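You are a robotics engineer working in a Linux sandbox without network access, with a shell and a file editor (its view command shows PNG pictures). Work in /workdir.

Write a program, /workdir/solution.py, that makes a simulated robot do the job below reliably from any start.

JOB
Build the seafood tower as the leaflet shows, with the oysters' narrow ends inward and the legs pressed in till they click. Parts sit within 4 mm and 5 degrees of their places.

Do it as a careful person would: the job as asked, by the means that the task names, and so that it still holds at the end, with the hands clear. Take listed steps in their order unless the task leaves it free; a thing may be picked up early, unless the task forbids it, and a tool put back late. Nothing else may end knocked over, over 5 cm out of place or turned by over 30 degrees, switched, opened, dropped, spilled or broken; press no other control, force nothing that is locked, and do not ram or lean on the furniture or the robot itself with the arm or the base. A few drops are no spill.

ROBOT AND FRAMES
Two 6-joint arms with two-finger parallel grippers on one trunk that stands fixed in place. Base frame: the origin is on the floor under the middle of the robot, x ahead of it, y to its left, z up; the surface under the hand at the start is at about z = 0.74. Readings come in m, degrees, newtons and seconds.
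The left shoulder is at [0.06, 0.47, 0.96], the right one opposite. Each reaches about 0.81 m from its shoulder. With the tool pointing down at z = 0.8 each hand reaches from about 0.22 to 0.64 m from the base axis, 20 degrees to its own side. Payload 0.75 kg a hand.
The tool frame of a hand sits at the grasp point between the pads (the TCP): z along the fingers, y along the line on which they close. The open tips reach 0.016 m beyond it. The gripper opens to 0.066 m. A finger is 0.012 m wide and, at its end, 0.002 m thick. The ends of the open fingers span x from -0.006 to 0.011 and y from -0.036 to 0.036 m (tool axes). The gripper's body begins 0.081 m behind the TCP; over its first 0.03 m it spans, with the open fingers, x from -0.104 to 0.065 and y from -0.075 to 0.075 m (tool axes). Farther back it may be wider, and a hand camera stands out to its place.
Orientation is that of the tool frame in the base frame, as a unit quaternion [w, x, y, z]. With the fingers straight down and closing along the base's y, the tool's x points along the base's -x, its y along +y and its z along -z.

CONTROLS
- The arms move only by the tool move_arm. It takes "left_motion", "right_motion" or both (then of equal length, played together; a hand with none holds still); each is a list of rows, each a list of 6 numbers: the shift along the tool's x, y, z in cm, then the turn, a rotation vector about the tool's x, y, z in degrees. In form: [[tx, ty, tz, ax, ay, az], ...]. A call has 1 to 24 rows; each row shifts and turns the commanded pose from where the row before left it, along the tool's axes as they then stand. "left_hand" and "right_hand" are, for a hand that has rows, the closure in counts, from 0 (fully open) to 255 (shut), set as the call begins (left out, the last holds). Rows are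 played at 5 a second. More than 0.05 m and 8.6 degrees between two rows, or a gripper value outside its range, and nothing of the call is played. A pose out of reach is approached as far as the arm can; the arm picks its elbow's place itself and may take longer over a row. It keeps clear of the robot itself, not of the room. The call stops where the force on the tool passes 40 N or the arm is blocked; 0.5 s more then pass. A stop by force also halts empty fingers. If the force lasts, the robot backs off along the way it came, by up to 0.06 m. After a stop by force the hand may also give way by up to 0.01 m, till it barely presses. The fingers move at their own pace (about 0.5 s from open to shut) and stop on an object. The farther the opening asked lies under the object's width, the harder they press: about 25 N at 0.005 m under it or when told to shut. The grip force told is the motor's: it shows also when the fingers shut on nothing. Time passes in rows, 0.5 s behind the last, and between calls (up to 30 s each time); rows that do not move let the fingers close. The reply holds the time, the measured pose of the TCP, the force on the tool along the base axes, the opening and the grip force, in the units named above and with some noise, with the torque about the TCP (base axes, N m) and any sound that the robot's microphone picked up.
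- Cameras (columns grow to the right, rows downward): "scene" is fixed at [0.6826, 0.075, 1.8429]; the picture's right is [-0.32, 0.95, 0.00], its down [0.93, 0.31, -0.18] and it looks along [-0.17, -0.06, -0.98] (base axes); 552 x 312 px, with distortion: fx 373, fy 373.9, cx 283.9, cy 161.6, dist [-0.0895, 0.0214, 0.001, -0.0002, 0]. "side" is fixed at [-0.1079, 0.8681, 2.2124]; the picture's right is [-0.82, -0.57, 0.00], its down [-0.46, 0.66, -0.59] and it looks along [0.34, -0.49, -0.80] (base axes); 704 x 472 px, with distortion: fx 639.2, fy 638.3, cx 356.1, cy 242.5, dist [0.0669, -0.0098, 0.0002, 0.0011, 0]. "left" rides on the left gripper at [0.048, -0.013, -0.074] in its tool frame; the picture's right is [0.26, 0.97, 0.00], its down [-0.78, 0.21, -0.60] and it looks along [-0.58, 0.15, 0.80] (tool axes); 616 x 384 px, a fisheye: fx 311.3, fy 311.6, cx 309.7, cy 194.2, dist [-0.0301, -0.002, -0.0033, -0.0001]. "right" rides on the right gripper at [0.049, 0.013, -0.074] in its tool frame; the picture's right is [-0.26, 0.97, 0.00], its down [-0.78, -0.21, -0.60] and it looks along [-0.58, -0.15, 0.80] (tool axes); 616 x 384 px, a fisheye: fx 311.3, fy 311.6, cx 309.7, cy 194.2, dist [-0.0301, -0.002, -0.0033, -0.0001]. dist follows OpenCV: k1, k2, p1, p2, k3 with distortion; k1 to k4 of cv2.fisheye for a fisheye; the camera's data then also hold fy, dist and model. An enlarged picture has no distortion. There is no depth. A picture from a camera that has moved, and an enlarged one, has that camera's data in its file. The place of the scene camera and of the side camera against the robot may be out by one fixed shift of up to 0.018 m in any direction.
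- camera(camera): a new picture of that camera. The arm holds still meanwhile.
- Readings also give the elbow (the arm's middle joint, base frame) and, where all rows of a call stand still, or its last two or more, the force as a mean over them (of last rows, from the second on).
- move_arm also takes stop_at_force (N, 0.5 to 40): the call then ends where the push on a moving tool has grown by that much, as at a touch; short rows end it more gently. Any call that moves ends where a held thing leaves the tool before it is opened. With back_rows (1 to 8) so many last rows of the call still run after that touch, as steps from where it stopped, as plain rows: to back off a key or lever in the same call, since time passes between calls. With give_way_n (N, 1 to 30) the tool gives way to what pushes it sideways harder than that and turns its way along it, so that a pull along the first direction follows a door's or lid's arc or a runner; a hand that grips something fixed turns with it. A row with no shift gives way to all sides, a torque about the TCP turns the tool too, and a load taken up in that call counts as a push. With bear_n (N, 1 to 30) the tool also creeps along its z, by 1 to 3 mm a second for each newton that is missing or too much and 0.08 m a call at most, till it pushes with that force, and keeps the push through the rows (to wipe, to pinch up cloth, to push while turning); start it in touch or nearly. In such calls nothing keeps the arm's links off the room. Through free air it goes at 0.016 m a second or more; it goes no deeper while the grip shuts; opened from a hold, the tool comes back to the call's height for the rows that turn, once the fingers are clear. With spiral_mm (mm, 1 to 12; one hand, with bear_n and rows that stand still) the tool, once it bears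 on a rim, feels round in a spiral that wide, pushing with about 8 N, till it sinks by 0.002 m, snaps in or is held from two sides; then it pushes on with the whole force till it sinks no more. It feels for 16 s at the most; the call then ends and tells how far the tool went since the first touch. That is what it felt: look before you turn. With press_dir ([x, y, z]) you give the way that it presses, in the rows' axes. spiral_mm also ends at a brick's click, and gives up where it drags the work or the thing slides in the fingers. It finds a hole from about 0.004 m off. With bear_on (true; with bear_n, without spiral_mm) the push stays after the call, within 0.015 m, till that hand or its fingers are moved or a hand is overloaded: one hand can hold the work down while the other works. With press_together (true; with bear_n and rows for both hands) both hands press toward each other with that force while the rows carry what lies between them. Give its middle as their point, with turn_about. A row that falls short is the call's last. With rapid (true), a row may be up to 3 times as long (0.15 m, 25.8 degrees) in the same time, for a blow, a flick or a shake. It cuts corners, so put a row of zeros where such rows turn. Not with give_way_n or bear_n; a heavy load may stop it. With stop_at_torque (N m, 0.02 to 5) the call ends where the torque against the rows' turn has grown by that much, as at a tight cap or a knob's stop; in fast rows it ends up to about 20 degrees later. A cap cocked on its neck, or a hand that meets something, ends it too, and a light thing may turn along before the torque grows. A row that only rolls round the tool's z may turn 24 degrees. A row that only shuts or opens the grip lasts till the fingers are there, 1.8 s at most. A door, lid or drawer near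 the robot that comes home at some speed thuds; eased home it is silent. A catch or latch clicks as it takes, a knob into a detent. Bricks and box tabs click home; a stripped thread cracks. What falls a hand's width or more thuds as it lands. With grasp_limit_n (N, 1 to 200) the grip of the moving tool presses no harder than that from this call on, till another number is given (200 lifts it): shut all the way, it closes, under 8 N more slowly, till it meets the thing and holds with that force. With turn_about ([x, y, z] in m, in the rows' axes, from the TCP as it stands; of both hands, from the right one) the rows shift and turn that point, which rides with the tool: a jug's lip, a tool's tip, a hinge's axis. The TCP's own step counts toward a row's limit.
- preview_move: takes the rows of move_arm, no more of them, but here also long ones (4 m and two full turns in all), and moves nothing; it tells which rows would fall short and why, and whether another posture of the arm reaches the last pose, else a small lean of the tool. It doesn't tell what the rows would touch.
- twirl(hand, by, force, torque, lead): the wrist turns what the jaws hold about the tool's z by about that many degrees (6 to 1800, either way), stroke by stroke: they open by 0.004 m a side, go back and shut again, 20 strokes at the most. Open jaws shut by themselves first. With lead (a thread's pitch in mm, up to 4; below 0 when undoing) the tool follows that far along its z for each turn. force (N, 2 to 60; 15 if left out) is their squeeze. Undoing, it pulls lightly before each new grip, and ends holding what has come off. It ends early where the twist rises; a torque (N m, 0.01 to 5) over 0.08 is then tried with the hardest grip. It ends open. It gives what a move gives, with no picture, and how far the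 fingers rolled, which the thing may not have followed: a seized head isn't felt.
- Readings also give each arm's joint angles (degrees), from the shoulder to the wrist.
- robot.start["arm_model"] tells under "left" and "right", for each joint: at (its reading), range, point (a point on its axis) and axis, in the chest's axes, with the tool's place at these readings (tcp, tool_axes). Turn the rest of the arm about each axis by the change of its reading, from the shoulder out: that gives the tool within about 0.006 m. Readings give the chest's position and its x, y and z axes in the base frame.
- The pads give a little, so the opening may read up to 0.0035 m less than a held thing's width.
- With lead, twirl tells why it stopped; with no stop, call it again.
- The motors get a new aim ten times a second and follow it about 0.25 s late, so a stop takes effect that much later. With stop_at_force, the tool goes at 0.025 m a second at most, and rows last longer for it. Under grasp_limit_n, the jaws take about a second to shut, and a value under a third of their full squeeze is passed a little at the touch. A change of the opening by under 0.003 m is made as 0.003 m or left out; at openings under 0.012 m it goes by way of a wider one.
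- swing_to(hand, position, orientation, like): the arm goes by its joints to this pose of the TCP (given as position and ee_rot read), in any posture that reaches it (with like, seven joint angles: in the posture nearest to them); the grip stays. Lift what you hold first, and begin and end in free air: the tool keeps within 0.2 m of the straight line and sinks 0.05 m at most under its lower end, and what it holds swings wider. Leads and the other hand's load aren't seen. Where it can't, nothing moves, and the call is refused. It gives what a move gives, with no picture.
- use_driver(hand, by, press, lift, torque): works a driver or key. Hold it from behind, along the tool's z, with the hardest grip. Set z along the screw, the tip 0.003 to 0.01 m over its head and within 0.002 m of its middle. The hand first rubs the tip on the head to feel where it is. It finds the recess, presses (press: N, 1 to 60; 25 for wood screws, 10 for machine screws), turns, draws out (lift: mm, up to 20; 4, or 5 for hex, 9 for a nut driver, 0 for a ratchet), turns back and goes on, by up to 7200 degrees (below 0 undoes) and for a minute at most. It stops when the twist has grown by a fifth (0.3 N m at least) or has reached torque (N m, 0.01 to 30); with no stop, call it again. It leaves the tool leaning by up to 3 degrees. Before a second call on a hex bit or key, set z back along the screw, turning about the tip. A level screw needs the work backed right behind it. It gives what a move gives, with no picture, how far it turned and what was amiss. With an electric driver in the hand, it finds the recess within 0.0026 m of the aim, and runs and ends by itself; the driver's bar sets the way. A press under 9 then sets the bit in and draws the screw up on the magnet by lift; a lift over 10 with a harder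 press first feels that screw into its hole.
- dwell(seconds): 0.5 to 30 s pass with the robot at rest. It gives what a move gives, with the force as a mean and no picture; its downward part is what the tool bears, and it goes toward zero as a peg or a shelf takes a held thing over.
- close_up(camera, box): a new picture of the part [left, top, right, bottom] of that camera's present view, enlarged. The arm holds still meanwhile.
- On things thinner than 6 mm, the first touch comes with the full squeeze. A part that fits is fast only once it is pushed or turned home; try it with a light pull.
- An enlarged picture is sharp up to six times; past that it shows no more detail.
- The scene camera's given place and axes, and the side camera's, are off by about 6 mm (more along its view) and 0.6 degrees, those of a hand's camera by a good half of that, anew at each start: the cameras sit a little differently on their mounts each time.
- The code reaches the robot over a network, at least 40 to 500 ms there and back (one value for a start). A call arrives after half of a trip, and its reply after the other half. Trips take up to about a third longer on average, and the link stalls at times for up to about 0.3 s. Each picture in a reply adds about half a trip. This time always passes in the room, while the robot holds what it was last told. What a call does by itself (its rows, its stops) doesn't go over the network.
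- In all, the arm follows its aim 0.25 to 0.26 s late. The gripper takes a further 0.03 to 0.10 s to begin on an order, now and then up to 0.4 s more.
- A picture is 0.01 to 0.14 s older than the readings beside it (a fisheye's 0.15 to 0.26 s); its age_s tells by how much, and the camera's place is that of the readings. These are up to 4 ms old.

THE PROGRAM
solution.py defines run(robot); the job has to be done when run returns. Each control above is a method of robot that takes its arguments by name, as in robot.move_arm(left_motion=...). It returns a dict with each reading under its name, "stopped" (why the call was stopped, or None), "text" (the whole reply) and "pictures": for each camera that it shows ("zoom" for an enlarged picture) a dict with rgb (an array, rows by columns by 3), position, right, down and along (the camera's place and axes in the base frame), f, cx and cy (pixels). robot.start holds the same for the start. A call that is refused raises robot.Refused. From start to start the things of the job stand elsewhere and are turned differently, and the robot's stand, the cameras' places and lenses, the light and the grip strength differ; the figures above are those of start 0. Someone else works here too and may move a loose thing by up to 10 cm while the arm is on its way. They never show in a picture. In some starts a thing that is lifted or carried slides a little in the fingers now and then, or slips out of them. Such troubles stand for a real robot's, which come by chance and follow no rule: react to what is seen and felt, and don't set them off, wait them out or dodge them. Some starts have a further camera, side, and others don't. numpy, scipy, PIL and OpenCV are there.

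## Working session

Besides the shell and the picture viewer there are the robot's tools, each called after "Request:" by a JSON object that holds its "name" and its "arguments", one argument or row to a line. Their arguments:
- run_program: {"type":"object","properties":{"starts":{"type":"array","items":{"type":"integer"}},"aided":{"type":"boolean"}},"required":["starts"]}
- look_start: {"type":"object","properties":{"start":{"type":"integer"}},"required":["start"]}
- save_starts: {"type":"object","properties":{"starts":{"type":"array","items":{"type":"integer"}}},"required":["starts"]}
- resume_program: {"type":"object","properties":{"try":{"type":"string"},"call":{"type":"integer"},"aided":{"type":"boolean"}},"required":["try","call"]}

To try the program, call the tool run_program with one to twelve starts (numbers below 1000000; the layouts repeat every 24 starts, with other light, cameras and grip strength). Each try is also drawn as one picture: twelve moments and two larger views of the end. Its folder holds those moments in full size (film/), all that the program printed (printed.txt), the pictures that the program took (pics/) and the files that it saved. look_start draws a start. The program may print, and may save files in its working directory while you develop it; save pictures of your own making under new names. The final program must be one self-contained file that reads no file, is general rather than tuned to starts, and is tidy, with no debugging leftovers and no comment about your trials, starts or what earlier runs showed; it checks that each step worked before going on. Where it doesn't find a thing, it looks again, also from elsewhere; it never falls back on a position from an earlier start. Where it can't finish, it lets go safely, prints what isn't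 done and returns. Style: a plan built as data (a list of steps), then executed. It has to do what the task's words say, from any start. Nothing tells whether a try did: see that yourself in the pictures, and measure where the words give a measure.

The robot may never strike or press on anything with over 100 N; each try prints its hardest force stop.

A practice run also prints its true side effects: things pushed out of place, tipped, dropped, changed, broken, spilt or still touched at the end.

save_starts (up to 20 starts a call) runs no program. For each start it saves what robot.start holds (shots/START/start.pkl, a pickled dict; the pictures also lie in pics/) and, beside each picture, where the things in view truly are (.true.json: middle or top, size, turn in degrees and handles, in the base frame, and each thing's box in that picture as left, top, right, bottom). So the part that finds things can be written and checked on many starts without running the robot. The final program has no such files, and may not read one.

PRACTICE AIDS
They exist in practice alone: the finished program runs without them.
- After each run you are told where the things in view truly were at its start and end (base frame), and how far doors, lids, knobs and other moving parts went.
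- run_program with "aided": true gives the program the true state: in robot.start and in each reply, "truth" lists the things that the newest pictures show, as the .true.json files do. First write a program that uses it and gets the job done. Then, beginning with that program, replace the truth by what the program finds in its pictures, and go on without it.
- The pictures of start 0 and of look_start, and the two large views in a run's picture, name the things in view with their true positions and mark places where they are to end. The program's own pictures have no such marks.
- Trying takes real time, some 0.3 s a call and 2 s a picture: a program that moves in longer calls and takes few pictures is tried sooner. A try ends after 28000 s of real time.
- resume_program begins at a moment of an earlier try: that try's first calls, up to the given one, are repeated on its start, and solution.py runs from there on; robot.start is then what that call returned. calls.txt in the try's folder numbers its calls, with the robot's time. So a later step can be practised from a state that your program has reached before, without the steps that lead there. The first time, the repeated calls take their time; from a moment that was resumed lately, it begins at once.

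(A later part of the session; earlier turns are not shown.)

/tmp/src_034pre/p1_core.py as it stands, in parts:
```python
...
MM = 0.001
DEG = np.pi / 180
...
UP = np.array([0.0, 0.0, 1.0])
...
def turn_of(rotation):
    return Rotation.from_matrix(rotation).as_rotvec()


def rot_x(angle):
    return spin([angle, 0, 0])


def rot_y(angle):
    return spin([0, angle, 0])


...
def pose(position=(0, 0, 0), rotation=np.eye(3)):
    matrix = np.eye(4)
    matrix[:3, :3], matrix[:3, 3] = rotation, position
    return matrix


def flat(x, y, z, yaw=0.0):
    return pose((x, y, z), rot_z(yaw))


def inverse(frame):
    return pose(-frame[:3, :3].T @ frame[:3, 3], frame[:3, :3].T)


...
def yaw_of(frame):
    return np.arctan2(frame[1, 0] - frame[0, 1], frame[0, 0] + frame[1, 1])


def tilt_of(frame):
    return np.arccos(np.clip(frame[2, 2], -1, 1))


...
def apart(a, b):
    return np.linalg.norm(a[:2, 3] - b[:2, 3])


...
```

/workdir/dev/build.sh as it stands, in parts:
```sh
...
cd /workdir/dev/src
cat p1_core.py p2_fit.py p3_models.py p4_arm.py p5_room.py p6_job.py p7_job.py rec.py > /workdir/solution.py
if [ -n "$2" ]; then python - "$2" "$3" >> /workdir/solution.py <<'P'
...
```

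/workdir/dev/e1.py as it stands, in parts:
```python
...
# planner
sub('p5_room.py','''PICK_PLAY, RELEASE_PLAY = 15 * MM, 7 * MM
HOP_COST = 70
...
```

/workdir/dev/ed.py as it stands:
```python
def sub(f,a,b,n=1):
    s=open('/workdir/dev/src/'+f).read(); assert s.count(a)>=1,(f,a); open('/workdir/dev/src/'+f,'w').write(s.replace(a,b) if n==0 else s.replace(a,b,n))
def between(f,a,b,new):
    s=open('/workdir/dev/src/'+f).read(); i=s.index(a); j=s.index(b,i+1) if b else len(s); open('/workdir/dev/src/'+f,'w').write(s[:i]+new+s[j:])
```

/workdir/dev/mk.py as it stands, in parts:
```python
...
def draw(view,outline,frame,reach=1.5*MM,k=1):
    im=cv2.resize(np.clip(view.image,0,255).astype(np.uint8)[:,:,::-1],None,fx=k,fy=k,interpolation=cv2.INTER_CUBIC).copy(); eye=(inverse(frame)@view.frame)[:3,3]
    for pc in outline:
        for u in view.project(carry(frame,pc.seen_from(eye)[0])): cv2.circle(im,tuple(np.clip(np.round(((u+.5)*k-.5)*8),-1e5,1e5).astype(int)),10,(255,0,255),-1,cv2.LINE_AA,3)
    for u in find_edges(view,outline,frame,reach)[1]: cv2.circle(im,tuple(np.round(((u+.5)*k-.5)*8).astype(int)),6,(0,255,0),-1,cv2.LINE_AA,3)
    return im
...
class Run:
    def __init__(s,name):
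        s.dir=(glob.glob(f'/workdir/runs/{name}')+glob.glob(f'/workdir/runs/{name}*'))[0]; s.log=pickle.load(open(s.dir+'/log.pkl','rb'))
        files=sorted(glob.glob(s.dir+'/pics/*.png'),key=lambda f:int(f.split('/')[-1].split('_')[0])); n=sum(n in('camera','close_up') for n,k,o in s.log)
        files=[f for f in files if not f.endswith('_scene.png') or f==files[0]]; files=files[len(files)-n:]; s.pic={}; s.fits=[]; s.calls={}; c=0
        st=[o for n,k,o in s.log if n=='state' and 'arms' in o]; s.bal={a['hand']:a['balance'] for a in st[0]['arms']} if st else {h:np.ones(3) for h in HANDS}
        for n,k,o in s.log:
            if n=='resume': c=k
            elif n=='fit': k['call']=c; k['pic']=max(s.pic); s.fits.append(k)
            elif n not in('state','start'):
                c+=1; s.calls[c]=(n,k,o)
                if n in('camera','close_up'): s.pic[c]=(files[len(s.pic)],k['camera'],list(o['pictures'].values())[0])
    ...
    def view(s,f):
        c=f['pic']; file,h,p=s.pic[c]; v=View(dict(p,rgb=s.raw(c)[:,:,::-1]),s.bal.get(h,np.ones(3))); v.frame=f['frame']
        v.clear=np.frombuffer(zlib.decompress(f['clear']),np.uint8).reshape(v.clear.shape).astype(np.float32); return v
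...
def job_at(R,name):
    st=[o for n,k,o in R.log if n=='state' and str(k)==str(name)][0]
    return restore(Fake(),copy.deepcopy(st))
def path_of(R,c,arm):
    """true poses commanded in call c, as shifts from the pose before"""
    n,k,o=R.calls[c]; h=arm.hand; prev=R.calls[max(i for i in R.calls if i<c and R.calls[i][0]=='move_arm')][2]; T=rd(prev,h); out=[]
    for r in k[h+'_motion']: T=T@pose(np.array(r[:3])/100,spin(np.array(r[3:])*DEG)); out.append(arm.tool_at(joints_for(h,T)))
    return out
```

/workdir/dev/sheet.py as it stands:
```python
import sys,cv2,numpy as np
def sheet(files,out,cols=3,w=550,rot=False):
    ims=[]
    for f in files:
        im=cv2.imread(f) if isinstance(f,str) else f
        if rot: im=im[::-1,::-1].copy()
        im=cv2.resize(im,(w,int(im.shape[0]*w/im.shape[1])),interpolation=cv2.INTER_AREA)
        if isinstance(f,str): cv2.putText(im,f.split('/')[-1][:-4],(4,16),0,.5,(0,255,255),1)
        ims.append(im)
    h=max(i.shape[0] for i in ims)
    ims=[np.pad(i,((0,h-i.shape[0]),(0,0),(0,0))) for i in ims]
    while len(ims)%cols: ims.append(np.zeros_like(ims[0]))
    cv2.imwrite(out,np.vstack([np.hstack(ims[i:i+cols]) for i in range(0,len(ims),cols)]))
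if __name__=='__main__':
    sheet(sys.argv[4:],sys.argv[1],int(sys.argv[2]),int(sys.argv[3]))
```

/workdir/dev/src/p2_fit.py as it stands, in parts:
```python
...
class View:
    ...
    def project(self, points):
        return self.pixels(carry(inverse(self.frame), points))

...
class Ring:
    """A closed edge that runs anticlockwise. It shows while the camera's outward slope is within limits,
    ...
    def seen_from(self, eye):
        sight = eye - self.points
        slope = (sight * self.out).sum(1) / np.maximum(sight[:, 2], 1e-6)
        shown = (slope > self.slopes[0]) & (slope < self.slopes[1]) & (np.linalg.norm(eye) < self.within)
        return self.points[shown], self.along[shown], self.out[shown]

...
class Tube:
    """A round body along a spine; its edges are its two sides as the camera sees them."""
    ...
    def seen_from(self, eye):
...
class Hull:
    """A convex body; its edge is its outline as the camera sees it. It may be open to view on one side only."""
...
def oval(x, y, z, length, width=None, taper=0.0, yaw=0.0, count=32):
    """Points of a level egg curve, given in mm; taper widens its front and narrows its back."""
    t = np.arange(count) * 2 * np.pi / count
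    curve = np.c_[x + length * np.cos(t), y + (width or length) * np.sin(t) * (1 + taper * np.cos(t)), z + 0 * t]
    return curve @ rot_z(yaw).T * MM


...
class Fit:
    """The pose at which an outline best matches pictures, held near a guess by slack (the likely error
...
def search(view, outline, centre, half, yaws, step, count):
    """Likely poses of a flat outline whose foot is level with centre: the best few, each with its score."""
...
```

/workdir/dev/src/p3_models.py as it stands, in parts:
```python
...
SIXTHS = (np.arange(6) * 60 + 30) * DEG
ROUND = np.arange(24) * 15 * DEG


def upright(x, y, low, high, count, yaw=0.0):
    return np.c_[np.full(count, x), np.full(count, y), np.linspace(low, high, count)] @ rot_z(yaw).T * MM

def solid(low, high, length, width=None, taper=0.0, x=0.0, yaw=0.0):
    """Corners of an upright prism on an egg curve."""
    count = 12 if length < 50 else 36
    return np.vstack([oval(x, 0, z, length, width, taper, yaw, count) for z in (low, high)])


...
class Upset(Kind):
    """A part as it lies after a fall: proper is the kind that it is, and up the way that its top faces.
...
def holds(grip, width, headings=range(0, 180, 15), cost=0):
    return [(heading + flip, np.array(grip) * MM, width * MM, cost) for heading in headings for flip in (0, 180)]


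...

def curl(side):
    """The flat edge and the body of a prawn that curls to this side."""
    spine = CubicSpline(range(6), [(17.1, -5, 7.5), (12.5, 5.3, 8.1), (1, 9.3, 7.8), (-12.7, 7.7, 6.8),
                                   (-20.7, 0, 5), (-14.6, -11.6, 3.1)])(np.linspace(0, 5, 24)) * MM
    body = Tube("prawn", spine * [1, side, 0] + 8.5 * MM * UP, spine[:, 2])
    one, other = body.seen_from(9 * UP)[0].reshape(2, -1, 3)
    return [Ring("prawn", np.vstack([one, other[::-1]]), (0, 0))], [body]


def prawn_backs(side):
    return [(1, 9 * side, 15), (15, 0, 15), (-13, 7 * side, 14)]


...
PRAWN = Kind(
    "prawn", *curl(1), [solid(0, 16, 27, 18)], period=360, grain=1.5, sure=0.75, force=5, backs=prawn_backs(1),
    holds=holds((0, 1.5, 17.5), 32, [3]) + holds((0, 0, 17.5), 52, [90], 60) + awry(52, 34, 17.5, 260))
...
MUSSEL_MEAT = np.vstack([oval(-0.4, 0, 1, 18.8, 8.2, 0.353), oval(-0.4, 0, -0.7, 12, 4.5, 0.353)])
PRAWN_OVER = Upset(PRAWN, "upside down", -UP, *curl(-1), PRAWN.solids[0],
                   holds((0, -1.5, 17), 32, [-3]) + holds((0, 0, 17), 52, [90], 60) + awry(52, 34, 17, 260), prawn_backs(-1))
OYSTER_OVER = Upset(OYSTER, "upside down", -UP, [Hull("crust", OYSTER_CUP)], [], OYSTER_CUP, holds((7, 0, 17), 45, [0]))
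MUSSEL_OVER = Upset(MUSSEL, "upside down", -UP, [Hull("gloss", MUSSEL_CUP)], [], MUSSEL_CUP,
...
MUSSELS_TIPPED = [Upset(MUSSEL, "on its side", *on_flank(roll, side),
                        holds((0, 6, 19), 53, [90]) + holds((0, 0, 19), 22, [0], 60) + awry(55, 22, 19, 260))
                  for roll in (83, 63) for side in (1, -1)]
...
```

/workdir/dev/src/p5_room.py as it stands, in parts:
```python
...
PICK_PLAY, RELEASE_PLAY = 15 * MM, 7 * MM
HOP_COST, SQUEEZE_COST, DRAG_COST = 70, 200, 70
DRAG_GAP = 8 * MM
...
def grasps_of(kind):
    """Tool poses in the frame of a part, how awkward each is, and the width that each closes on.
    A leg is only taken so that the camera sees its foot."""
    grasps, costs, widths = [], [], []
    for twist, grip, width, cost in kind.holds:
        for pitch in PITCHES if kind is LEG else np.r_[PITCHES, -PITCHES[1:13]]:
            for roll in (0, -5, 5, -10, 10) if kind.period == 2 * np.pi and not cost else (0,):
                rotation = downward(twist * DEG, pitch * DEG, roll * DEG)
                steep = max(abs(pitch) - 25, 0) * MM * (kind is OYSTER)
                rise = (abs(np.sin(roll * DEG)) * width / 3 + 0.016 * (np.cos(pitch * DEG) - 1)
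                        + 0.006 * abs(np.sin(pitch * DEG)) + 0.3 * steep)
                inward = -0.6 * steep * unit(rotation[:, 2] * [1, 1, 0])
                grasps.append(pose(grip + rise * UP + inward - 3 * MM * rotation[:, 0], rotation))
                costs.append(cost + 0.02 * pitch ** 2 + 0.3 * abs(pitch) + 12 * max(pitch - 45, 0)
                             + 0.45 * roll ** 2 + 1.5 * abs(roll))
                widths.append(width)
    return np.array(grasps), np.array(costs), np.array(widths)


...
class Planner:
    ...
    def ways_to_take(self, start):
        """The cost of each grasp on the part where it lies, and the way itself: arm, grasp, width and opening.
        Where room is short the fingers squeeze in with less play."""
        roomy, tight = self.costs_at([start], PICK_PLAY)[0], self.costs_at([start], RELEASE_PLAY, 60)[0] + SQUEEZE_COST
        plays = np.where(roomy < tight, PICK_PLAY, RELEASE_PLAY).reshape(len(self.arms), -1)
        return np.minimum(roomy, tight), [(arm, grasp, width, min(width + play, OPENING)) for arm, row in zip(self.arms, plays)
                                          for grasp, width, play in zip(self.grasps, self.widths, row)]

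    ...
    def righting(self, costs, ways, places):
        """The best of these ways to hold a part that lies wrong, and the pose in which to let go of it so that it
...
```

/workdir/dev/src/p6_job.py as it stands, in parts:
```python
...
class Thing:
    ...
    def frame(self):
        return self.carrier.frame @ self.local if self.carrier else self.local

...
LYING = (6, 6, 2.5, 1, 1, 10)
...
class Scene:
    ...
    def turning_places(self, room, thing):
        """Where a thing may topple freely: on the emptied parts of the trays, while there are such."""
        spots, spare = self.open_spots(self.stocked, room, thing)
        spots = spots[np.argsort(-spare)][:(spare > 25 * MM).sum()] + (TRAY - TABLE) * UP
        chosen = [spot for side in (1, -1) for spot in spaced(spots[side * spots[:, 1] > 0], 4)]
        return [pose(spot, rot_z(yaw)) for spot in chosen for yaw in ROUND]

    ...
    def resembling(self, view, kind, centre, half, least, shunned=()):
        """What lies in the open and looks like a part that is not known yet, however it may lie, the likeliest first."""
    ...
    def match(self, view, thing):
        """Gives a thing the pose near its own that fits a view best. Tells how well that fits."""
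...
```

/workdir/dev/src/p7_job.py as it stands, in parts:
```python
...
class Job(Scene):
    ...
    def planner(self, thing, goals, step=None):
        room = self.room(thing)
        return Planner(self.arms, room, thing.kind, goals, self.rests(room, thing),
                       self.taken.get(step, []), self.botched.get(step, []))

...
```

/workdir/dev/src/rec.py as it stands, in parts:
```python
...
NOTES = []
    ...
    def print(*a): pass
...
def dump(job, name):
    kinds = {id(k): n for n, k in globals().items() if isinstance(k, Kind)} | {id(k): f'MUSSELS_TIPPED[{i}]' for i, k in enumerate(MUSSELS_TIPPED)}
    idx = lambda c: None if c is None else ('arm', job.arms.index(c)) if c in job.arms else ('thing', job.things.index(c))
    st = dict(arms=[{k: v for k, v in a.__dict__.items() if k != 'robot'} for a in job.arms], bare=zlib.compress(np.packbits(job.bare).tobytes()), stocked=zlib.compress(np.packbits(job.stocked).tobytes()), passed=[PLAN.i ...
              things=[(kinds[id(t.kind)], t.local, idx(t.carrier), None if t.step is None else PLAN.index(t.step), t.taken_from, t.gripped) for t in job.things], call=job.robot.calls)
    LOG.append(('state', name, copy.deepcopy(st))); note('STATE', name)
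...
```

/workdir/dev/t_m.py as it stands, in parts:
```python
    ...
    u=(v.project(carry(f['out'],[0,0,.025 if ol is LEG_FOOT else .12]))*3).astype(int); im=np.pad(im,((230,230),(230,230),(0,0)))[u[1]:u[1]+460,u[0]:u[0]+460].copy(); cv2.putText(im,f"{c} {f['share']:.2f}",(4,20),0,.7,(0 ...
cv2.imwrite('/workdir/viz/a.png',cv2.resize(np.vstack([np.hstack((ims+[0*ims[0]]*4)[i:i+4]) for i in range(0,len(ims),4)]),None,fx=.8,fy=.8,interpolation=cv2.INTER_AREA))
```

```bash
cd /workdir/runs; cat > ../dev/t_r.py <<'E'
import glob,re,collections,numpy as np,sys
S=collections.defaultdict(lambda:collections.Counter())
for f in sorted(glob.glob('/workdir/runs/02[5-9]_*/notes.txt')+glob.glob('/workdir/runs/0[3-9]*/notes.txt')):
    if '036_' in f: continue
    for blk in open(f).read().split('STATE'):
        m=re.search(r'\d+ plan (oyster|prawn|mussel) (left|right) (-?\d+) (-?\d+) ([\d.]+) ([\d.]+)',blk)
        if not m or m.group(1)!=sys.argv[1]: continue
        p,r=int(m.group(3)),abs(int(m.group(4)))
        t=re.search(r'TROUBLE (.*)',blk); 
        k='ok'
        if t:
            x=t.group(1); k='look' if 'not where' in x and ' pick ' not in blk else 'moved' if 'moved' in x else 'round' if 'round' in x else ('slip0' if ' held ' not in blk else 'slip') if 'left the tool' in x or 'slipped' in x else 'after' if 'not where' in x else 'other'
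        S[(np.sign(p)*(0 if abs(p)<22 else 30 if abs(p)<36 else 40 if abs(p)<42 else 45),r>=9)][k]+=1
for k in sorted(S): print(int(k[0]),k[1],dict(S[k]))
E
python ../dev/t_r.py oyster; awk '$1>=137 && $1<=158' 035_start109/notes.txt | grep -v STATE| cut -c1-130 | head -30
```

```text
-45 False {'ok': 8, 'other': 2, 'look': 1, 'round': 1, 'slip': 1}
-45 True {'look': 16, 'round': 12, 'slip': 2, 'ok': 1}
-40 False {'ok': 3}
-40 True {'slip': 1}
-30 False {'ok': 22, 'slip': 3, 'look': 3}
0 False {'ok': 536, 'slip': 10, 'moved': 1, 'round': 9, 'other': 9, 'look': 23}
0 True {'ok': 15, 'slip0': 1}
30 False {'ok': 41, 'slip': 4, 'other': 2, 'look': 2}
30 True {'ok': 8}
40 False {'ok': 16, 'look': 2}
40 True {'look': 1, 'other': 1}
45 False {'other': 2, 'round': 2, 'ok': 9, 'look': 1}
45 True {'look': 7, 'slip0': 1, 'round': 5, 'ok': 1, 'slip': 6}
137 pick 1.45 [-1.27 -0.69 -0.07] -0.80
139 gap 42.70
140   >> stopped in row 4 (left hand): the held thing left the tool; the commanded pose is now the measured one
140 TROUBLE the left arm stopped in row 4 (left hand): the held thing left the tool; the commanded pose is now the measured one
145 plan oyster left 44 -10 45.00 60.00 94.50 710.71
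149   fit oyster 0.88 84 [ 4.14 -3.08  1.97] [-0.05 -0.49  0.31]
149   fit oyster 0.90 86 [ 0.76 -0.5  -0.88] [-1.65 -1.46  0.21]
152 pick 0.73 [-0.26 -0.35  0.59] -0.40
153   >> stopped in row 1 (left hand): the held thing left the tool; the commanded pose is now the measured one
153 TROUBLE the left arm stopped in row 1 (left hand): the held thing left the tool; the commanded pose is now the measured one
153 plan oyster left 39 -10 45.00 60.00 104.50 548.26
156   fit oyster 0.22 21 [-1.98  3.28 -0.82] [-0.02  0.08  1.49]
156 TROUBLE the oyster was not where it had been
156 TROUBLE there is no way to move the oyster
156 TROUBLE there is no way to move the oyster
156 TROUBLE there is no way to move the oyster
156 TROUBLE there is no way to move the oyster
```

```bash
cd /workdir/runs; python ../dev/t_r.py prawn; echo; python ../dev/t_r.py mussel
```

```text
-45 False {'ok': 1}
-40 False {'after': 1, 'ok': 3, 'slip0': 2, 'slip': 1}
-30 False {'ok': 15, 'slip0': 4, 'slip': 2, 'look': 1}
0 False {'ok': 251, 'round': 4, 'other': 39, 'slip': 13, 'look': 4, 'slip0': 36, 'after': 1, 'moved': 2}
30 False {'ok': 17, 'other': 3, 'slip0': 7, 'slip': 1}
40 False {'ok': 7, 'after': 1, 'other': 3, 'slip': 1}
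45 False {'ok': 6, 'look': 1, 'other': 1}

-45 False {'ok': 5, 'other': 2, 'look': 1}
-40 False {'slip': 1, 'after': 1, 'ok': 9, 'look': 1, 'other': 5}
-40 True {'other': 1}
-30 False {'ok': 29, 'after': 1, 'slip': 4, 'other': 16, 'round': 2}
-30 True {'look': 1, 'other': 2}
0 False {'ok': 127, 'slip': 4, 'other': 42, 'look': 4, 'moved': 1, 'slip0': 1, 'round': 1}
0 True {'ok': 4, 'other': 1}
30 False {'other': 10, 'ok': 26, 'slip': 1}
40 False {'ok': 7}
45 False {'ok': 7, 'other': 3}
45 True {'other': 1}
```

```bash
cd /workdir/dev; python - <<'E'
from ed import *
sub('p5_room.py','''            for roll in (0, -5, 5, -10, 10) if kind.period == 2 * np.pi and not cost else (0,):''','''            for roll in (0, -5, 5, -10, 10) if kind.period == 2 * np.pi and not cost and abs(pitch) < 36 else (0,):''')
sub('p5_room.py','= 70, 200, 70','= 70, 200, 100')
E
cd ../runs; awk '$1>=448 && $1<=530' 035_start116/notes.txt | grep -v "STATE\|hop" | grep "plan\|seated\|place\|TROUBLE\|held\|platter" | cut -c1-110 | head -48; awk '$1>=448 && $1<=470' 035_start116/notes.txt | grep down
```

```text
449 plan small dish right 0 0 21.00 36.00 0.00 0.00
459 held [0.26 0.17 0.11] [ 0.06 -0.27 -0.02]
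461 held [ 0.02 -0.01 -0.07] [-0.    0.01  0.02]
464 place 1.26 [ 0.13 -0.49 15.4 ] 0.00
468 held [-0.22  0.13  0.05] [0.2  0.33 0.05]
468 seated [10.44 12.13 13.  ] [-1.29 -1.69 11.86]
469 TROUBLE the dish did not come down over the pins
472 held [ 0.02 -0.02 -0.04] [-0.03 -0.03 -0.01]
475 place 0.71 [ 0.42  0.38 16.21] 2.40
479 held [-0.23 -0.    0.01] [-0.02  0.19  0.03]
479 seated [13.9  14.75 15.75] [-0.84 -1.15 14.8 ]
480 TROUBLE the dish did not come down over the pins
483 held [ 0.01  0.   -0.  ] [-0.   -0.03 -0.01]
486 place 0.99 [ 1.29 -0.14 14.93] -2.20
490 held [-0.97  0.08 -0.03] [0.07 1.19 0.05]
490 seated [11.13 14.54 14.64] [ 0.27 -0.81 13.44]
491 TROUBLE the dish did not come down over the pins
494 held [-0.    0.01  0.01] [-0.01 -0.05  0.02]
497 place 0.97 [ 1.    1.26 18.44] 3.20
501 held [-0.36 -0.24  0.03] [-0.22  0.42 -0.03]
501 seated [15.79 16.91 18.18] [-1.35 -0.96 16.96]
502 TROUBLE the dish did not come down over the pins
505 held [-0.    0.01  0.01] [-0.01 -0.04  0.  ]
508 place 0.90 [ 0.85  0.93 18.5 ] 5.10
512 held [-0.27 -0.14  0.02] [-0.2   0.36  0.03]
512 seated [16.08 17.51 18.94] [-1.7  -1.75 17.51]
513 TROUBLE the dish did not come down over the pins
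516 held [ 0.   -0.01  0.  ] [ 0.01 -0.01  0.  ]
519 place 0.79 [-1.96  0.06 11.39] -5.90
525 held [0.02 0.12 0.06] [ 0.12 -0.11  0.1 ]
525 seated [2.36 2.71 2.24] [-0.91  0.53  2.44]
528 seated [2.16 2.77 2.28] [-0.96  0.35  2.41]
528 plan prawn left 0 0 32.00 47.00 0.00 70.00
465 down [-0.17 -0.68 14.9 ] 8.70
466 down [-0.77 -0.69 14.67] 8.40
469 TROUBLE the dish did not come down over the pins
```

```bash
cd /workdir/runs; python - <<'E'
import glob,re,collections
C=collections.Counter(); rows=[]
for f in sorted(glob.glob('02[5-9]_*/notes.txt')+glob.glob('03[0-5]*/notes.txt')):
    s=open(f).read(); n=s.count('did not come down over'); m=re.findall(r'plan small dish (\w+) (-?\d+)',s)
    if not m: continue
    C[n]+=1
    if n: rows.append((f[:12],m[-1],n,[ (round(float(a),1),round(float(b),1)) for a,b in re.findall(r'seated \[[^\]]*\] \[ *(-?[\d.]+) +(-?[\d.]+)',s)][-1]))
print(C); [print(r) for r in rows]
C=collections.Counter()
for f in sorted(glob.glob('02[5-9]_*/notes.txt')+glob.glob('03[0-5]*/notes.txt')):
    s=open(f).read()
    if 'plan leg' in s: C[s.count('did not go into its')]+=1
print('legs',C)
E
```

```text
Counter({0: 53, 1: 8, 2: 2, 3: 1, 5: 1})
('025_start52/', ('right', '5'), 1, (0.2, -1.1))
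('026_start52/', ('right', '0'), 2, (2.2, 0.2))
('032_start78/', ('right', '0'), 1, (0.9, -0.0))
('033_start83/', ('right', '0'), 1, (-0.2, -0.1))
('033_start90/', ('right', '0'), 1, (-1.4, -2.1))
('034_start100', ('right', '5'), 3, (-0.5, -0.9))
('034_start95/', ('right', '-20'), 1, (0.1, -0.3))
('034_start96/', ('right', '-20'), 1, (0.1, -0.7))
('035_start106', ('right', '0'), 2, (0.7, -1.1))
('035_start108', ('right', '10'), 1, (1.6, -0.0))
('035_start111', ('right', '0'), 1, (-0.4, -1.0))
('035_start116', ('right', '0'), 5, (-1.0, 0.3))
legs Counter({0: 63, 1: 3, 7: 1, 2: 1})
```

```bash
cd /workdir/dev; python nv.py 035_start110 645 700 | cut -c1-330; echo; python nv.py 035_start115 95 118 | cut -c1-300; echo; python nv.py 035_start111 655 900 | cut -c1-420
```

```text
 mu100 roll1.9 1 1 [-0.1 -0.4 0.9] =mu1.8/-1
645 mussel L 20 0 27 42 11 42 mu100 pick1.2 [-1 0.6 -0.4] 1.3 G29 !!657 the fingers did not get round the mussel alone
657 mussel L -25 0 27 42 41 89 mu100 pick1.4 [0.2 0.1 1.4] 1.2 G29 !!670 the fingers did not get round the mussel alone
670 mussel L 10 -5 27 42 62 134 mu100 pick1.6 [0.6 0.3 -1.5] -0.8 G28 mu100 H[-2 1 -1] [1 1 -1] >31 mu106 H[1 -2 -3] [-1 0 2] >12 sm79 place1.3 [0.4 -0.6 1.9] 3.5 mu100 sm59 =mu2.4/-5 =mu2.4/-5 =mu2.4/-5
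690 mussel R -10 0 27 42 54 108 mu100 pick0.6 [-0.3 0 0.6] -0.3

 oy87 pick1.7 [-0.4 -0.1 -1.7] -0.4 G50 !!105 the fingers did not get round the oyster alone =oy3.7/-0
105 oyster R -10 0 45 60 32 64 oy77 pick1.6 [0.2 -1.1 -1.1] -1.3 G42 oy64 H[-1 0 0] [1 0 0] >2 oy70 H[0 0 0] [0 1 0] >2 pl80

 pr92 pick0.9 [0.3 0.8 0.5] 0.4 G31 pr95 H[-1 0 -1] [2 1 -1] >14 !!667 the left arm stopped in row 8 (left hand): the held thing left the tool; the commanded pos huntprawn [428.1 309.5 743] pr30/14@679 nearprawn 0.5 0.9 26.8 pr43/20@679 nearprawn upside down 0.5 1 28.8 pr25/12@679 nearprawn 0.3 1 31.2 nearprawn 0.5 0.9 25.4 verdictprawn 40 pr19/9@681 nearprawn 0.4 1 27.5 pr27/13@681 nearprawn upside down 0.5 1 24.4 p
699 prawn L -20 0 32 47 30 59 pr21/10@703 huntprawn [430.2 309.4 743] pr27/13@712 nearprawn 0.5 1 27.3 pr42/20@712 nearprawn upside down 0.5 1 26.4 pr25/12@712 nearprawn 0.3 1 0.9 nearprawn 0.4 1 1.4 pr25/12@712 nearprawn upside down 0.2 1 0.3 verdictprawn 37 pr31/15@714 nearprawn 0.5 1 27.6 pr33/16@714 nearprawn upside down 0.5 1 27.3 pr21/10@714 nearprawn 0.3 1 25.7 pr17/8@714 nearprawn upside down 0.2 1 27.2 verdi
732 prawn L -30 0 32 47 36 72 pr12/6@735 huntprawn [430.1 309.7 743] pr23/11@745 nearprawn 0.5 1 24.8 pr56 nearprawn upside down 0.6 1 2.6 pr25/12@745 nearprawn 0.3 1 28.7 nearprawn 0.4 1 27.9 pr19/9@745 nearprawn upside down 0.2 1 27.3 nearprawn upside down 0.3 1 30 verdictprawn upside down 39 pr29/14@747 nearprawn 0.5 1 28 pr33/16@747 nearprawn upside down 0.5 1 24.9 pr17/8@747 nearprawn 0.3 1 26.9 pr19/9@747 nearp
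820 R prawn upside down L 42 32 80 tilt 58 [375 263 804] 101 pr44/21@822 pick4.8 [2.6 -3.3 2.3] 4.5 G23 !!832 the left arm stopped in row 5 (left hand): the held thing left the tool; the commanded pos huntprawn [429.7 306.7 743] pr23/11@844 nearprawn 0.5 1 25.2 pr46/22@844 nearprawn upside down 0.6 1 27.4 verdictprawn upside down 38 pr27/13@846 nearprawn 0.3 1 28.4 pr29/14@846 nearprawn upside down 0.4 1 0.9 pr24/10@
849 R prawn upside down L 45 32 75 tilt 60 [375 263 796] 117 pr34/16@851 huntprawn [429.1 307.5 743] pr29/14@860 nearprawn 0.5 0.9 27.9 pr58 nearprawn upside down 0.6 1 2.5 pr19/9@860 nearprawn 0.2 1 0.8 verdictprawn upside down 39 pr21/10@862 nearprawn 0.4 1 27.5 pr29/14@862 nearprawn upside down 0.4 0.9 26.1 pr24/10@862 nearprawn 0.3 0.8 27.7 nearprawn 0.3 1 28.4 pr27/10@862 nearprawn upside down 0.4 0.7 26.2 verdi
884 R prawn upside down L 45 32 75 tilt 60 [375 263 796] 110 pr45/21@886 pick1.6 [0.9 -0.8 1.1] -0.7 G13
894 R prawn upside down L 45 13 75 tilt 60 [375 263 796] 74
```

```bash
cd /workdir/dev; cat > pv.py <<'E'
"""python pv.py RUN:call[:x,y,z] ... -> montage of the pictures taken at those calls (cropped round a point if given)"""
from mk import *
ims=[]
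for a in sys.argv[1:]:
    p=a.split(':'); R=Run(p[0]); c=0; hit=None
    for i,(n,k,o) in enumerate(R.log):
        if n in('move_arm','camera','dwell','close_up'): c+=1
        if n=='fit' and c>=int(p[1]) and k.get('n'): hit=k; break
    v=R.view(hit) if hasattr(R,'view') else None
    im=np.clip(v.image,0,255).astype(np.uint8)[:,:,::-1].copy()
    P=np.array([float(x) for x in p[2].split(',')])/1000 if len(p)>2 else hit['out'][:3,3]
    u=v.project(P[None])[0].astype(int); im=cv2.copyMakeBorder(im,200,200,200,200,0)
    im=cv2.resize(im[u[1]+110:u[1]+290,u[0]+80:u[0]+320],(480,360),interpolation=cv2.INTER_CUBIC); cv2.putText(im,f'{p[0][4:]} {c}',(5,20),0,.6,(0,0,255),2); ims.append(im)
while len(ims)%3: ims.append(ims[0]*0)
cv2.imwrite('/workdir/viz/a.png',np.vstack([np.hstack(ims[i:i+3]) for i in range(0,len(ims),3)]))
E
grep -n "^class Run" -A22 mk.py | cut -c1-200
```

```text
76:class Run:
77-    def __init__(s,name):
78-        s.dir=(glob.glob(f'/workdir/runs/{name}')+glob.glob(f'/workdir/runs/{name}*'))[0]; s.log=pickle.load(open(s.dir+'/log.pkl','rb'))
79-        files=sorted(glob.glob(s.dir+'/pics/*.png'),key=lambda f:int(f.split('/')[-1].split('_')[0])); n=sum(n in('camera','close_up') for n,k,o in s.log)
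80-        files=[f for f in files if not f.endswith('_scene.png') or f==files[0]]; files=files[len(files)-n:]; s.pic={}; s.fits=[]; s.calls={}; c=0
81-        st=[o for n,k,o in s.log if n=='state' and 'arms' in o]; s.bal={a['hand']:a['balance'] for a in st[0]['arms']} if st else {h:np.ones(3) for h in HANDS}
82-        for n,k,o in s.log:
83-            if n=='resume': c=k
84-            elif n=='fit': k['call']=c; k['pic']=max(s.pic); s.fits.append(k)
85-            elif n not in('state','start'):
86-                c+=1; s.calls[c]=(n,k,o)
87-                if n in('camera','close_up'): s.pic[c]=(files[len(s.pic)],k['camera'],list(o['pictures'].values())[0])
88-    def raw(s,c): return cv2.imread(s.pic[c][0])
89-    def view(s,f):
90-        c=f['pic']; file,h,p=s.pic[c]; v=View(dict(p,rgb=s.raw(c)[:,:,::-1]),s.bal.get(h,np.ones(3))); v.frame=f['frame']
91-        v.clear=np.frombuffer(zlib.decompress(f['clear']),np.uint8).reshape(v.clear.shape).astype(np.float32); return v
92-    def refit(s,f): return Fit([s.view(f).without(f['hidden'])],KIND[f['kind']].outline,f['guess'],f['slack'],f['reach'])
93-    def show(s,f,k=2,crop=None,frame=None):
94-        v=s.view(f).without(f['hidden']); F=f['out'] if frame is None else frame; im=draw(v,KIND[f['kind']].outline,F,k=k)
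95-        m=cv2.resize(v.clear,None,fx=k,fy=k,interpolation=cv2.INTER_NEAREST).astype(np.uint8); cs,_=cv2.findContours(m,cv2.RETR_LIST,cv2.CHAIN_APPROX_SIMPLE); cv2.drawContours(im,cs,-1,(0,0,255),1)
96-        if crop:
97-            u=(v.project(carry(F,KIND[f['kind']].face[0].points).mean(0))*k).astype(int); im=np.pad(im,((crop,crop),(crop,crop),(0,0))); u=np.clip(u,0,[616*k,384*k]); im=im[u[1]:u[1]+2*crop,u[0]:u[
98-        cv2.putText(im,f"{f['pic']} {f['kind'][:5]} {f['share']:.2f} {f['matched']}",(4,14),0,.5,(0,255,255),1); return im
```

```bash
cd /workdir/dev; cat > pv.py <<'E'
"""python pv.py RUN:call[:x,y,z] ... -> montage of the pictures taken at or after those calls, cropped round a point"""
from mk import *
ims=[]
for a in sys.argv[1:]:
    p=a.split(':'); R=Run(p[0]); f=next(f for f in R.fits if f['pic']>=int(p[1])); v=R.view(f)
    im=np.clip(v.image,0,255).astype(np.uint8)[:,:,::-1].copy()
    P=np.array([float(x) for x in p[2].split(',')])/1000 if len(p)>2 else f['out'][:3,3]
    u=np.clip(v.project(P[None])[0].astype(int),0,[616,384]); im=cv2.copyMakeBorder(im,200,200,200,200,0)
    im=cv2.resize(im[u[1]+110:u[1]+290,u[0]+80:u[0]+320],(400,300),interpolation=cv2.INTER_CUBIC); cv2.putText(im,f'{p[0][4:]} {f["pic"]}',(5,20),0,.6,(0,0,255),2); ims.append(im)
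while len(ims)%3: ims.append(ims[0]*0)
cv2.imwrite('/workdir/viz/a.png',np.vstack([np.hstack(ims[i:i+3]) for i in range(0,len(ims),3)]))
E
python pv.py 035_start111:679:430,309,750 035_start111:681:430,309,750 035_start111:703:430,309,750 035_start111:822:430,309,750 035_start110:646 035_start110:658
```

```text
(no output)
```

View /workdir/viz/a.png

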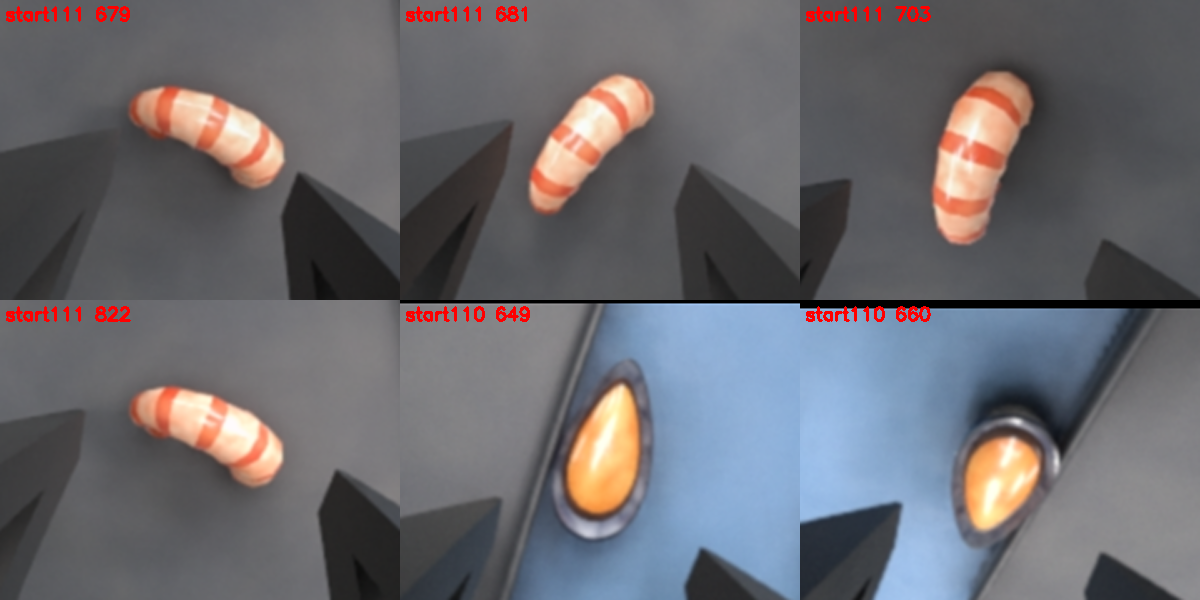

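```bash
cd /workdir/dev; grep -n "^def search" -A32 src/p2_fit.py | cut -c1-160; cat t_i.py | head -30 | cut -c1-200
```

```text
316:def search(view, outline, centre, half, yaws, step, count):
317-    """Likely poses of a flat outline whose foot is level with centre: the best few, each with its score."""
318-    height = np.mean([piece.points[:, 2].mean() for piece in outline])
319-    image, clear, points = view.on_plane(centre + height * UP, half, step)
320-    size = len(image)
321-    margin = int(max(np.abs(piece.points[:, :2]).max() for piece in outline) * 1.5 / step) + 2
322-    grid = np.stack(np.meshgrid(np.arange(size), np.arange(size)), -1)
323-    votes = {}
324-    for sector in range(16):
325-        across = 1.1 * np.array([np.cos(sector * np.pi / 8), np.sin(sector * np.pi / 8)])
326-        inner, outer = sample(image, grid - across), sample(image, grid + across)
327-        for edge in {piece.edge for piece in outline}:
328-            shown = (is_edge(inner, outer, edge) & clear).astype(np.uint8)
329-            votes[edge, sector] = np.pad(cv2.dilate(shown, np.ones((2, 2), np.uint8)), margin)
330-    best, best_yaw = np.zeros((2, size, size), np.float32)
331-    for yaw in yaws:
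332-        score = np.zeros((size, size), np.uint16)
333-        pieces = [piece.flattened((view.frame[:3, 3] - centre) @ rot_z(yaw), height) for piece in outline]
334-        for piece in pieces:
335-            cells = np.clip(np.round(piece.points @ rot_z(yaw).T / step + 0.5).astype(int), -margin, margin) + margin
336-            sectors = np.round((np.arctan2(piece.out[:, 1], piece.out[:, 0]) + yaw) * 8 / np.pi).astype(int) % 16
337-            for (column, row, _), sector in zip(cells, sectors):
338-                score += votes[piece.edge, sector][row:row + size, column:column + size]
339-        score = cv2.GaussianBlur(score.astype(np.float32), (0, 0), 0.7) / sum(len(piece.points) for piece in pieces)
340-        best_yaw[score > best] = yaw
341-        best = np.maximum(best, score)
342-    found = []
343-    for _ in range(count):
344-        row, column = np.unravel_index(best.argmax(), best.shape)
345-        found.append((best[row, column], flat(*points[row, column, :2], centre[2], best_yaw[row, column])))
346-        cv2.circle(best, (int(column), int(row)), margin // 3 + 2, 0, -1)
347-    return found
from near_lib import *
from multiprocessing import Pool
var=sys.argv[1]; TURNS=(0,); REACH=(2,4); N=8
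exec(var)
def rough(v,t):
    P=t.kind.solids[0]; c=P.mean(0); pts=np.vstack([c+(P-c)*k for k in (.3,.55,.75)])
    f=lambda d:sample(v.image,v.project(carry(t.frame,pts+d))[None])[0].mean(-1)
    I=f(0); return np.median((abs(f([.0015,0,0])-I)+abs(f([0,.0015,0])-I))/(I+10))
def one(i):
    o=S[i]; job=job_of(o); near=V(o); kind=MUSSEL; res=[]
    for score,thing,free in job.resembling(near,kind,o['p'],.05,.45)[:N]:
        fit=max((job.measure(free,thing,TIPPED if thing.kind is kind else FOUND,reach*MM,thing.frame@flat(0,0,0,turn*DEG)) for turn in TURNS for reach in REACH),key=lambda f:f.matched)
        thing.put(fit.frame,thing.carrier)
        if fit.shown>.6: res.append((score*fit.share,score,fit.share,thing.kind.name,fit.frame,rough(near,thing),MUSSEL.forms.index(thing.kind)))
    return i,sorted(res,key=lambda r:-r[0])
ids=[i for i,o in enumerate(S) if o['kind']=='mussel']
with Pool(2) as p: out=p.map(one,ids)
pickle.dump(out,open('/tmp/near_out.pkl','wb'))
code={'mussel':'U','mussel upside down':'O','mussel on its side':'S','mussel leaning':'L'}
for L in 'OSU': print(L,' '.join(f"{i}:{code[r[0][3]]}{r[0][0]*100:.0f}" if r else f'{i}:-' for i,r in out if LAB.get(i)==L))
print('ph',' '.join(f"{i}:{r[0][0]*100:.0f}/{r[0][5]*100:.0f}" for i,r in out if i not in LAB and r and r[0][0]>.35))
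print('rough',np.sort([r[0][5]*100 for i,r in out if i in LAB and r]).round()[-12:])
ims=[]
for i,r in out:
    if i in LAB and r:
        v=V(S[i]); im=draw(v,MUSSEL.forms[r[0][6]].outline,r[0][4],k=2); u=(v.project(r[0][4][:3,3]+[0,0,.01])*2).astype(int); im=np.pad(im,((150,150),(150,150),(0,0)))[u[1]+20:u[1]+280,u[0]+20:u[0]+2
W=10; cv2.imwrite('/workdir/viz/a.png',np.vstack([np.hstack((ims+[0*ims[0]]*W)[i:i+W]) for i in range(0,len(ims),W)]))
```

```bash
cd /workdir/dev; python - <<'E'
from ed import *
between('p3_models.py','def curl(side):','def prawn_backs','''def curl(roll, height, part=slice(None)):
    """The edge from above and the body of a prawn that is rolled so far about its length."""
    spine = CubicSpline(range(6), [(17.1, -5, 7.5), (12.5, 5.3, 8.1), (1, 9.3, 7.8), (-12.7, 7.7, 6.8),
                                   (-20.7, 0, 5), (-14.6, -11.6, 3.1)])(np.linspace(0, 5, 24)) * MM
    body = Tube("prawn", spine * [1, 1, 0] @ rot_x(roll * DEG).T + height * MM * UP, spine[:, 2])
    one, other = body.seen_from(9 * UP)[0].reshape(2, -1, 3)[:, part]
    return [Ring("prawn", np.vstack([one, other[::-1]]), (0, 0))], [body]


''')
sub('p3_models.py','*curl(1)','*curl(0, 8.5)')
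sub('p3_models.py','*curl(-1)','*curl(180, 8.5)')
sub('p3_models.py','''OYSTER_OVER = ''','''PRAWN_ARCHED = Upset(PRAWN, "on its ends", (0, -1, 0), *curl(90, 13.5, slice(19)), solid(0, 30, 26, 9),
                     holds((0, 0, 19), 52, [90]) + holds((0, 0, 30), 17, [0], 60))
OYSTER_OVER = ''')
E
./build.sh x_all; cat > t_s.py <<'E'
from mk import *
R=Run('035_start111'); job=job_at(R,[k for n,k,o in R.log if n=='state' and 'arms' in o and str(k).isdigit() and k<700][-1])
job.things=[t for t in job.things if not t.held and not(t.kind.proper is PRAWN and abs(t.frame[0,3]-.43)<.03 and abs(t.frame[1,3]-.31)<.03)]
ims=[]
for c in (679,681,703,712,714,822):
    f=next(f for f in R.fits if f['pic']>=c); near=R.view(f)
    res=[(round(score*job.match(free,t),2),round(score,2),t.kind.name,t) for score,t,free in job.resembling(near,PRAWN,np.array([.43,.309,.743]),.05,.45)[:10]]
    res.sort(key=lambda r:-r[0]); t=res[0][3]; print(c,[r[:3] for r in res[:3]],t.frame[:3,3]*1000,yaw_of(t.frame)/DEG,tilt_of(t.frame)/DEG)
pl=job.planner(t,[]); w,rel=pl.righting(*pl.ways_to_take(t.frame),job.turning_places(pl.room,t)); print(NOTES[-1])
E
OMP_NUM_THREADS=1 python t_s.py
```

```text
679 [(np.float32(0.4), np.float32(0.75), 'prawn'), (np.float32(0.39), np.float32(0.82), 'prawn on its ends'), (np.float32(0.36), np.float32(0.7), 'prawn upside down')] [430.34 315.28 750.73] 57.21552989738103 27.41728995058287
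681 [(np.float32(0.54), np.float32(0.87), 'prawn on its ends'), (np.float32(0.36), np.float32(0.72), 'prawn'), (np.float32(0.31), np.float32(0.61), 'prawn on its ends')] [424.9  311.26 743.42] 54.50751854850137 7.278122886462657
703 [(np.float32(0.53), np.float32(0.9), 'prawn on its ends'), (np.float32(0.45), np.float32(0.89), 'prawn on its ends'), (np.float32(0.3), np.float32(0.61), 'prawn on its ends')] [422.18 307.97 742.87] 57.562835563392916 6.088936841264252
712 [(np.float32(0.46), np.float32(0.83), 'prawn on its ends'), (np.float32(0.37), np.float32(0.75), 'prawn'), (np.float32(0.36), np.float32(0.69), 'prawn upside down')] [425.3  315.42 742.98] 54.00628858320219 2.1932333877387027
714 [(np.float32(0.46), np.float32(0.84), 'prawn on its ends'), (np.float32(0.35), np.float32(0.7), 'prawn'), (np.float32(0.32), np.float32(0.64), 'prawn upside down')] [427.38 309.88 749.3 ] 58.56394775934676 26.852830289127553
822 [(np.float32(0.46), np.float32(0.82), 'prawn on its ends'), (np.float32(0.35), np.float32(0.69), 'prawn upside down'), (np.float32(0.34), np.float32(0.74), 'prawn')] [425.16 313.2  747.88] 59.91021820255396 29.674408690411862
0 plan right prawn on its ends left 10 52.00 55.00 tilt 25.00 [368. 256. 769.] 26.60
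```

```bash
cd /workdir/dev; cat >> t_s.py <<'E'
vs=[R.view(next(f for f in R.fits if f['pic']>=c)) for c in (679,681,703,712,714,822)]
best=None
for yaw in (57,237):
  for roll in (-30,-15,0,15,30):
    for p in (-15,0,15):
      g=flat(.425,.311,.743,yaw*DEG)@pose(15*MM*UP,rot_x(roll*DEG)@rot_y(p*DEG))@pose(-15*MM*UP)
      f=Fit(vs,PRAWN_ARCHED.outline[1:],g,(6,6,6,15,15,10),5*MM)
      if best is None or f.matched>best.matched: best=f
F=best.frame; L=inverse(flat(*F[:2,3],.743,yaw_of(F)))@F; print(best.share,F[:3,3]*1000,yaw_of(F)/DEG,L[:3,3]*1000,turn_of(L[:3,:3])/DEG)
ims=[]
for v in vs:
    im=draw(v,PRAWN_ARCHED.outline[1:],F,k=2); u=(v.project(F[None,:3,3]+[0,0,.02])[0]*2).astype(int); ims.append(np.pad(im,((150,150),(150,150),(0,0)))[u[1]:u[1]+300,u[0]:u[0]+300])
cv2.imwrite('/workdir/viz/a.png',np.hstack(ims))
E
OMP_NUM_THREADS=1 python t_s.py | tail -1
```

```text
0.6631944444444444 [428.84 308.42 744.78] 56.20579201644116 [0.   0.   1.78] [-20.79   4.85  -0.  ]
```

View /workdir/viz/a.png

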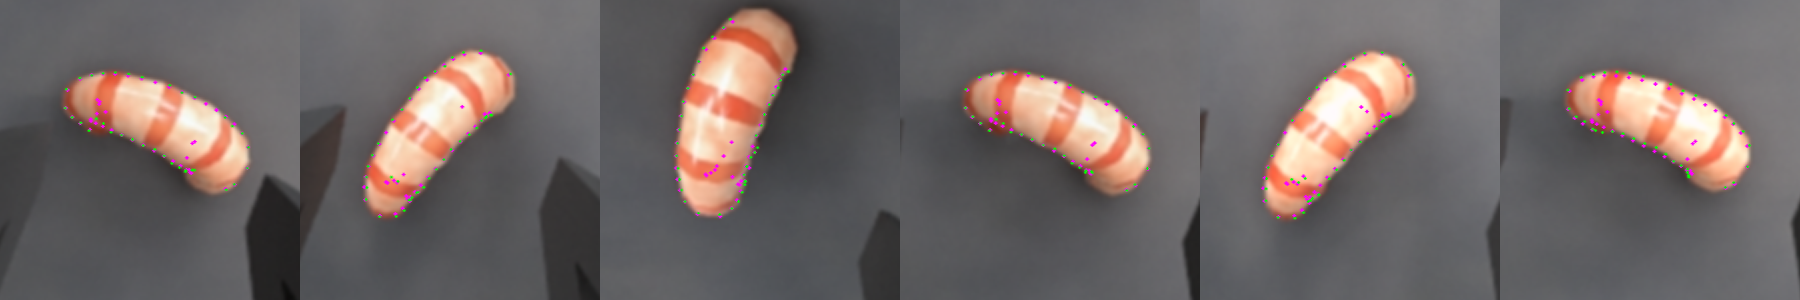

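```bash
cd /workdir/dev; python - <<'E'
from ed import *
between('p3_models.py','def curl(roll, height','def prawn_backs','''def curl(side):
    """The flat edge and the body of a prawn that curls to this side."""
    body = Tube("prawn", PRAWN_SPINE * [1, side, 0] + 8.5 * MM * UP, PRAWN_SPINE[:, 2])
    one, other = body.seen_from(9 * UP)[0].reshape(2, -1, 3)
    return [Ring("prawn", np.vstack([one, other[::-1]]), (0, 0))], [body]


def arch(roll):
    """A prawn that stands on its head and its tail: the way that its top faces, its edge and its body."""
    ball = np.vstack([oval(0, 0, np.sin(rise), np.cos(rise), count=8) for rise in np.arange(-72, 73, 36) * DEG]) / MM
    body = np.vstack([(x, y, 0) + radius * ball for x, y, radius in PRAWN_SPINE[::2]]) @ rot_x(roll * DEG).T
    body -= body[:, 2].min() * UP
    return rot_x(roll * DEG)[:, 2], [Hull("prawn", body)], [], body


''')
sub('p3_models.py','*curl(0, 8.5)','*curl(1)')
sub('p3_models.py','*curl(180, 8.5)','*curl(-1)')
sub('p3_models.py','''ROUND = np.arange(24) * 15 * DEG
''','''ROUND = np.arange(24) * 15 * DEG
# Points along a prawn from head to tail, and its radius at each.
PRAWN_SPINE = CubicSpline(range(6), [(17.1, -5, 7.5), (12.5, 5.3, 8.1), (1, 9.3, 7.8), (-12.7, 7.7, 6.8),
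                                     (-20.7, 0, 5), (-14.6, -11.6, 3.1)])(np.linspace(0, 5, 24)) * MM
''')
between('p3_models.py','PRAWN_ARCHED = ','OYSTER_OVER = ','''PRAWNS_ARCHED = [Upset(PRAWN, "on its ends", *arch(roll), holds((0, 0, 19), 52, [90]) + holds((0, 0, 30), 22, [0], 60))
                 for roll in (70, 110)]
''')
sub('rec.py',"for i, k in enumerate(MUSSELS_TIPPED)}","for i, k in enumerate(MUSSELS_TIPPED)} | {id(k): f'PRAWNS_ARCHED[{i}]' for i, k in enumerate(PRAWNS_ARCHED)}")
E
./build.sh x_all; sed -i '/^vs=/,$d' t_s.py; sed -i 's/(round(score\*job.match(free,t),2),round(score,2),t.kind.name,t)/(int(100*score*job.match(free,t)),int(100*score),PRAWN.forms.index(t.kind),t)/' t_s.py; cat >> t_s.py <<'E'
# flat prawns must not be taken for arched ones
import itertools
n=0
for name in ('034_start94','034_start99','033_start88','035_start111'):
    R=Run(name); sts=[k for n_,k,o in R.log if n_=='state' and 'arms' in o and str(k).isdigit()]; seen=set()
    for f in R.fits:
        if f['kind'] in('prawn','prawn upside down') and f['share']>.8 and f['slack']==LYING and f['out'][2,3]<.75 and f['pic'] not in seen and len(seen)<4:
            seen.add(f['pic']); job=job_at(R,[k for k in sts if k<f['pic']][-1]); job.things=[t for t in job.things if not t.held and not (t.kind.proper is PRAWN and apart(t.frame,f['out'])<.04)]
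            res=sorted([(int(100*score*job.match(free,t)),PRAWN.forms.index(t.kind)) for score,t,free in job.resembling(R.view(f),PRAWN,f['out'][:3,3],.05,.45)[:10]])[::-1]
            print(f['kind'][-4:],res[:3],end=' | ')
E
OMP_NUM_THREADS=1 python t_s.py
```

```text
679 [(67, 92, 2), (51, 91, 3), (40, 75, 0)] [425.92 311.5  745.34] 55.46661032419733 3.396977704544618
681 [(75, 95, 2), (54, 87, 3), (36, 72, 0)] [425.35 312.96 743.85] 57.510982233730694 1.5900674892695263
703 [(75, 97, 2), (58, 87, 3), (48, 55, 2)] [422.49 308.82 742.37] 58.42226269138996 2.6191607449766803
712 [(66, 91, 2), (48, 88, 3), (37, 74, 0)] [425.81 311.56 745.39] 55.66760249024844 3.4927595316655586
714 [(72, 93, 2), (53, 84, 3), (35, 70, 0)] [424.48 312.18 744.52] 58.58234396770438 2.1917735721165457
822 [(62, 91, 2), (43, 87, 3), (34, 69, 1)] [423.13 313.39 743.12] 59.838206110880954 5.228270100359067
0 plan right prawn on its ends left 0 52.00 55.00 tilt 15.00 [368. 256. 769.] 12.15
rawn [(88, 0), (41, 1), (38, 2)] | rawn [(94, 0), (44, 1), (37, 3)] | rawn [(93, 0), (38, 2), (38, 1)] | rawn [(87, 0), (37, 2), (35, 1)] | rawn [(93, 0), (45, 2), (43, 3)] | rawn [(82, 0), (31, 1), (26, 3)] | rawn [(96, 0), (40, 3), (38, 2)] | rawn [(93, 0), (34, 1), (30, 2)] | rawn [(94, 0), (46, 2), (42, 3)] | rawn [(96, 0), (42, 1), (40, 2)] | rawn [(96, 0), (47, 2), (46, 3)] | rawn [(94, 0), (46, 2), (44, 3)] | rawn [(93, 0), (44, 2), (42, 3)] | rawn [(85, 0), (36, 1), (31, 3)] | rawn [(83, 0), (32, 1), (30, 3)] | rawn [(93, 0), (43, 2), (38, 3)] | 
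```

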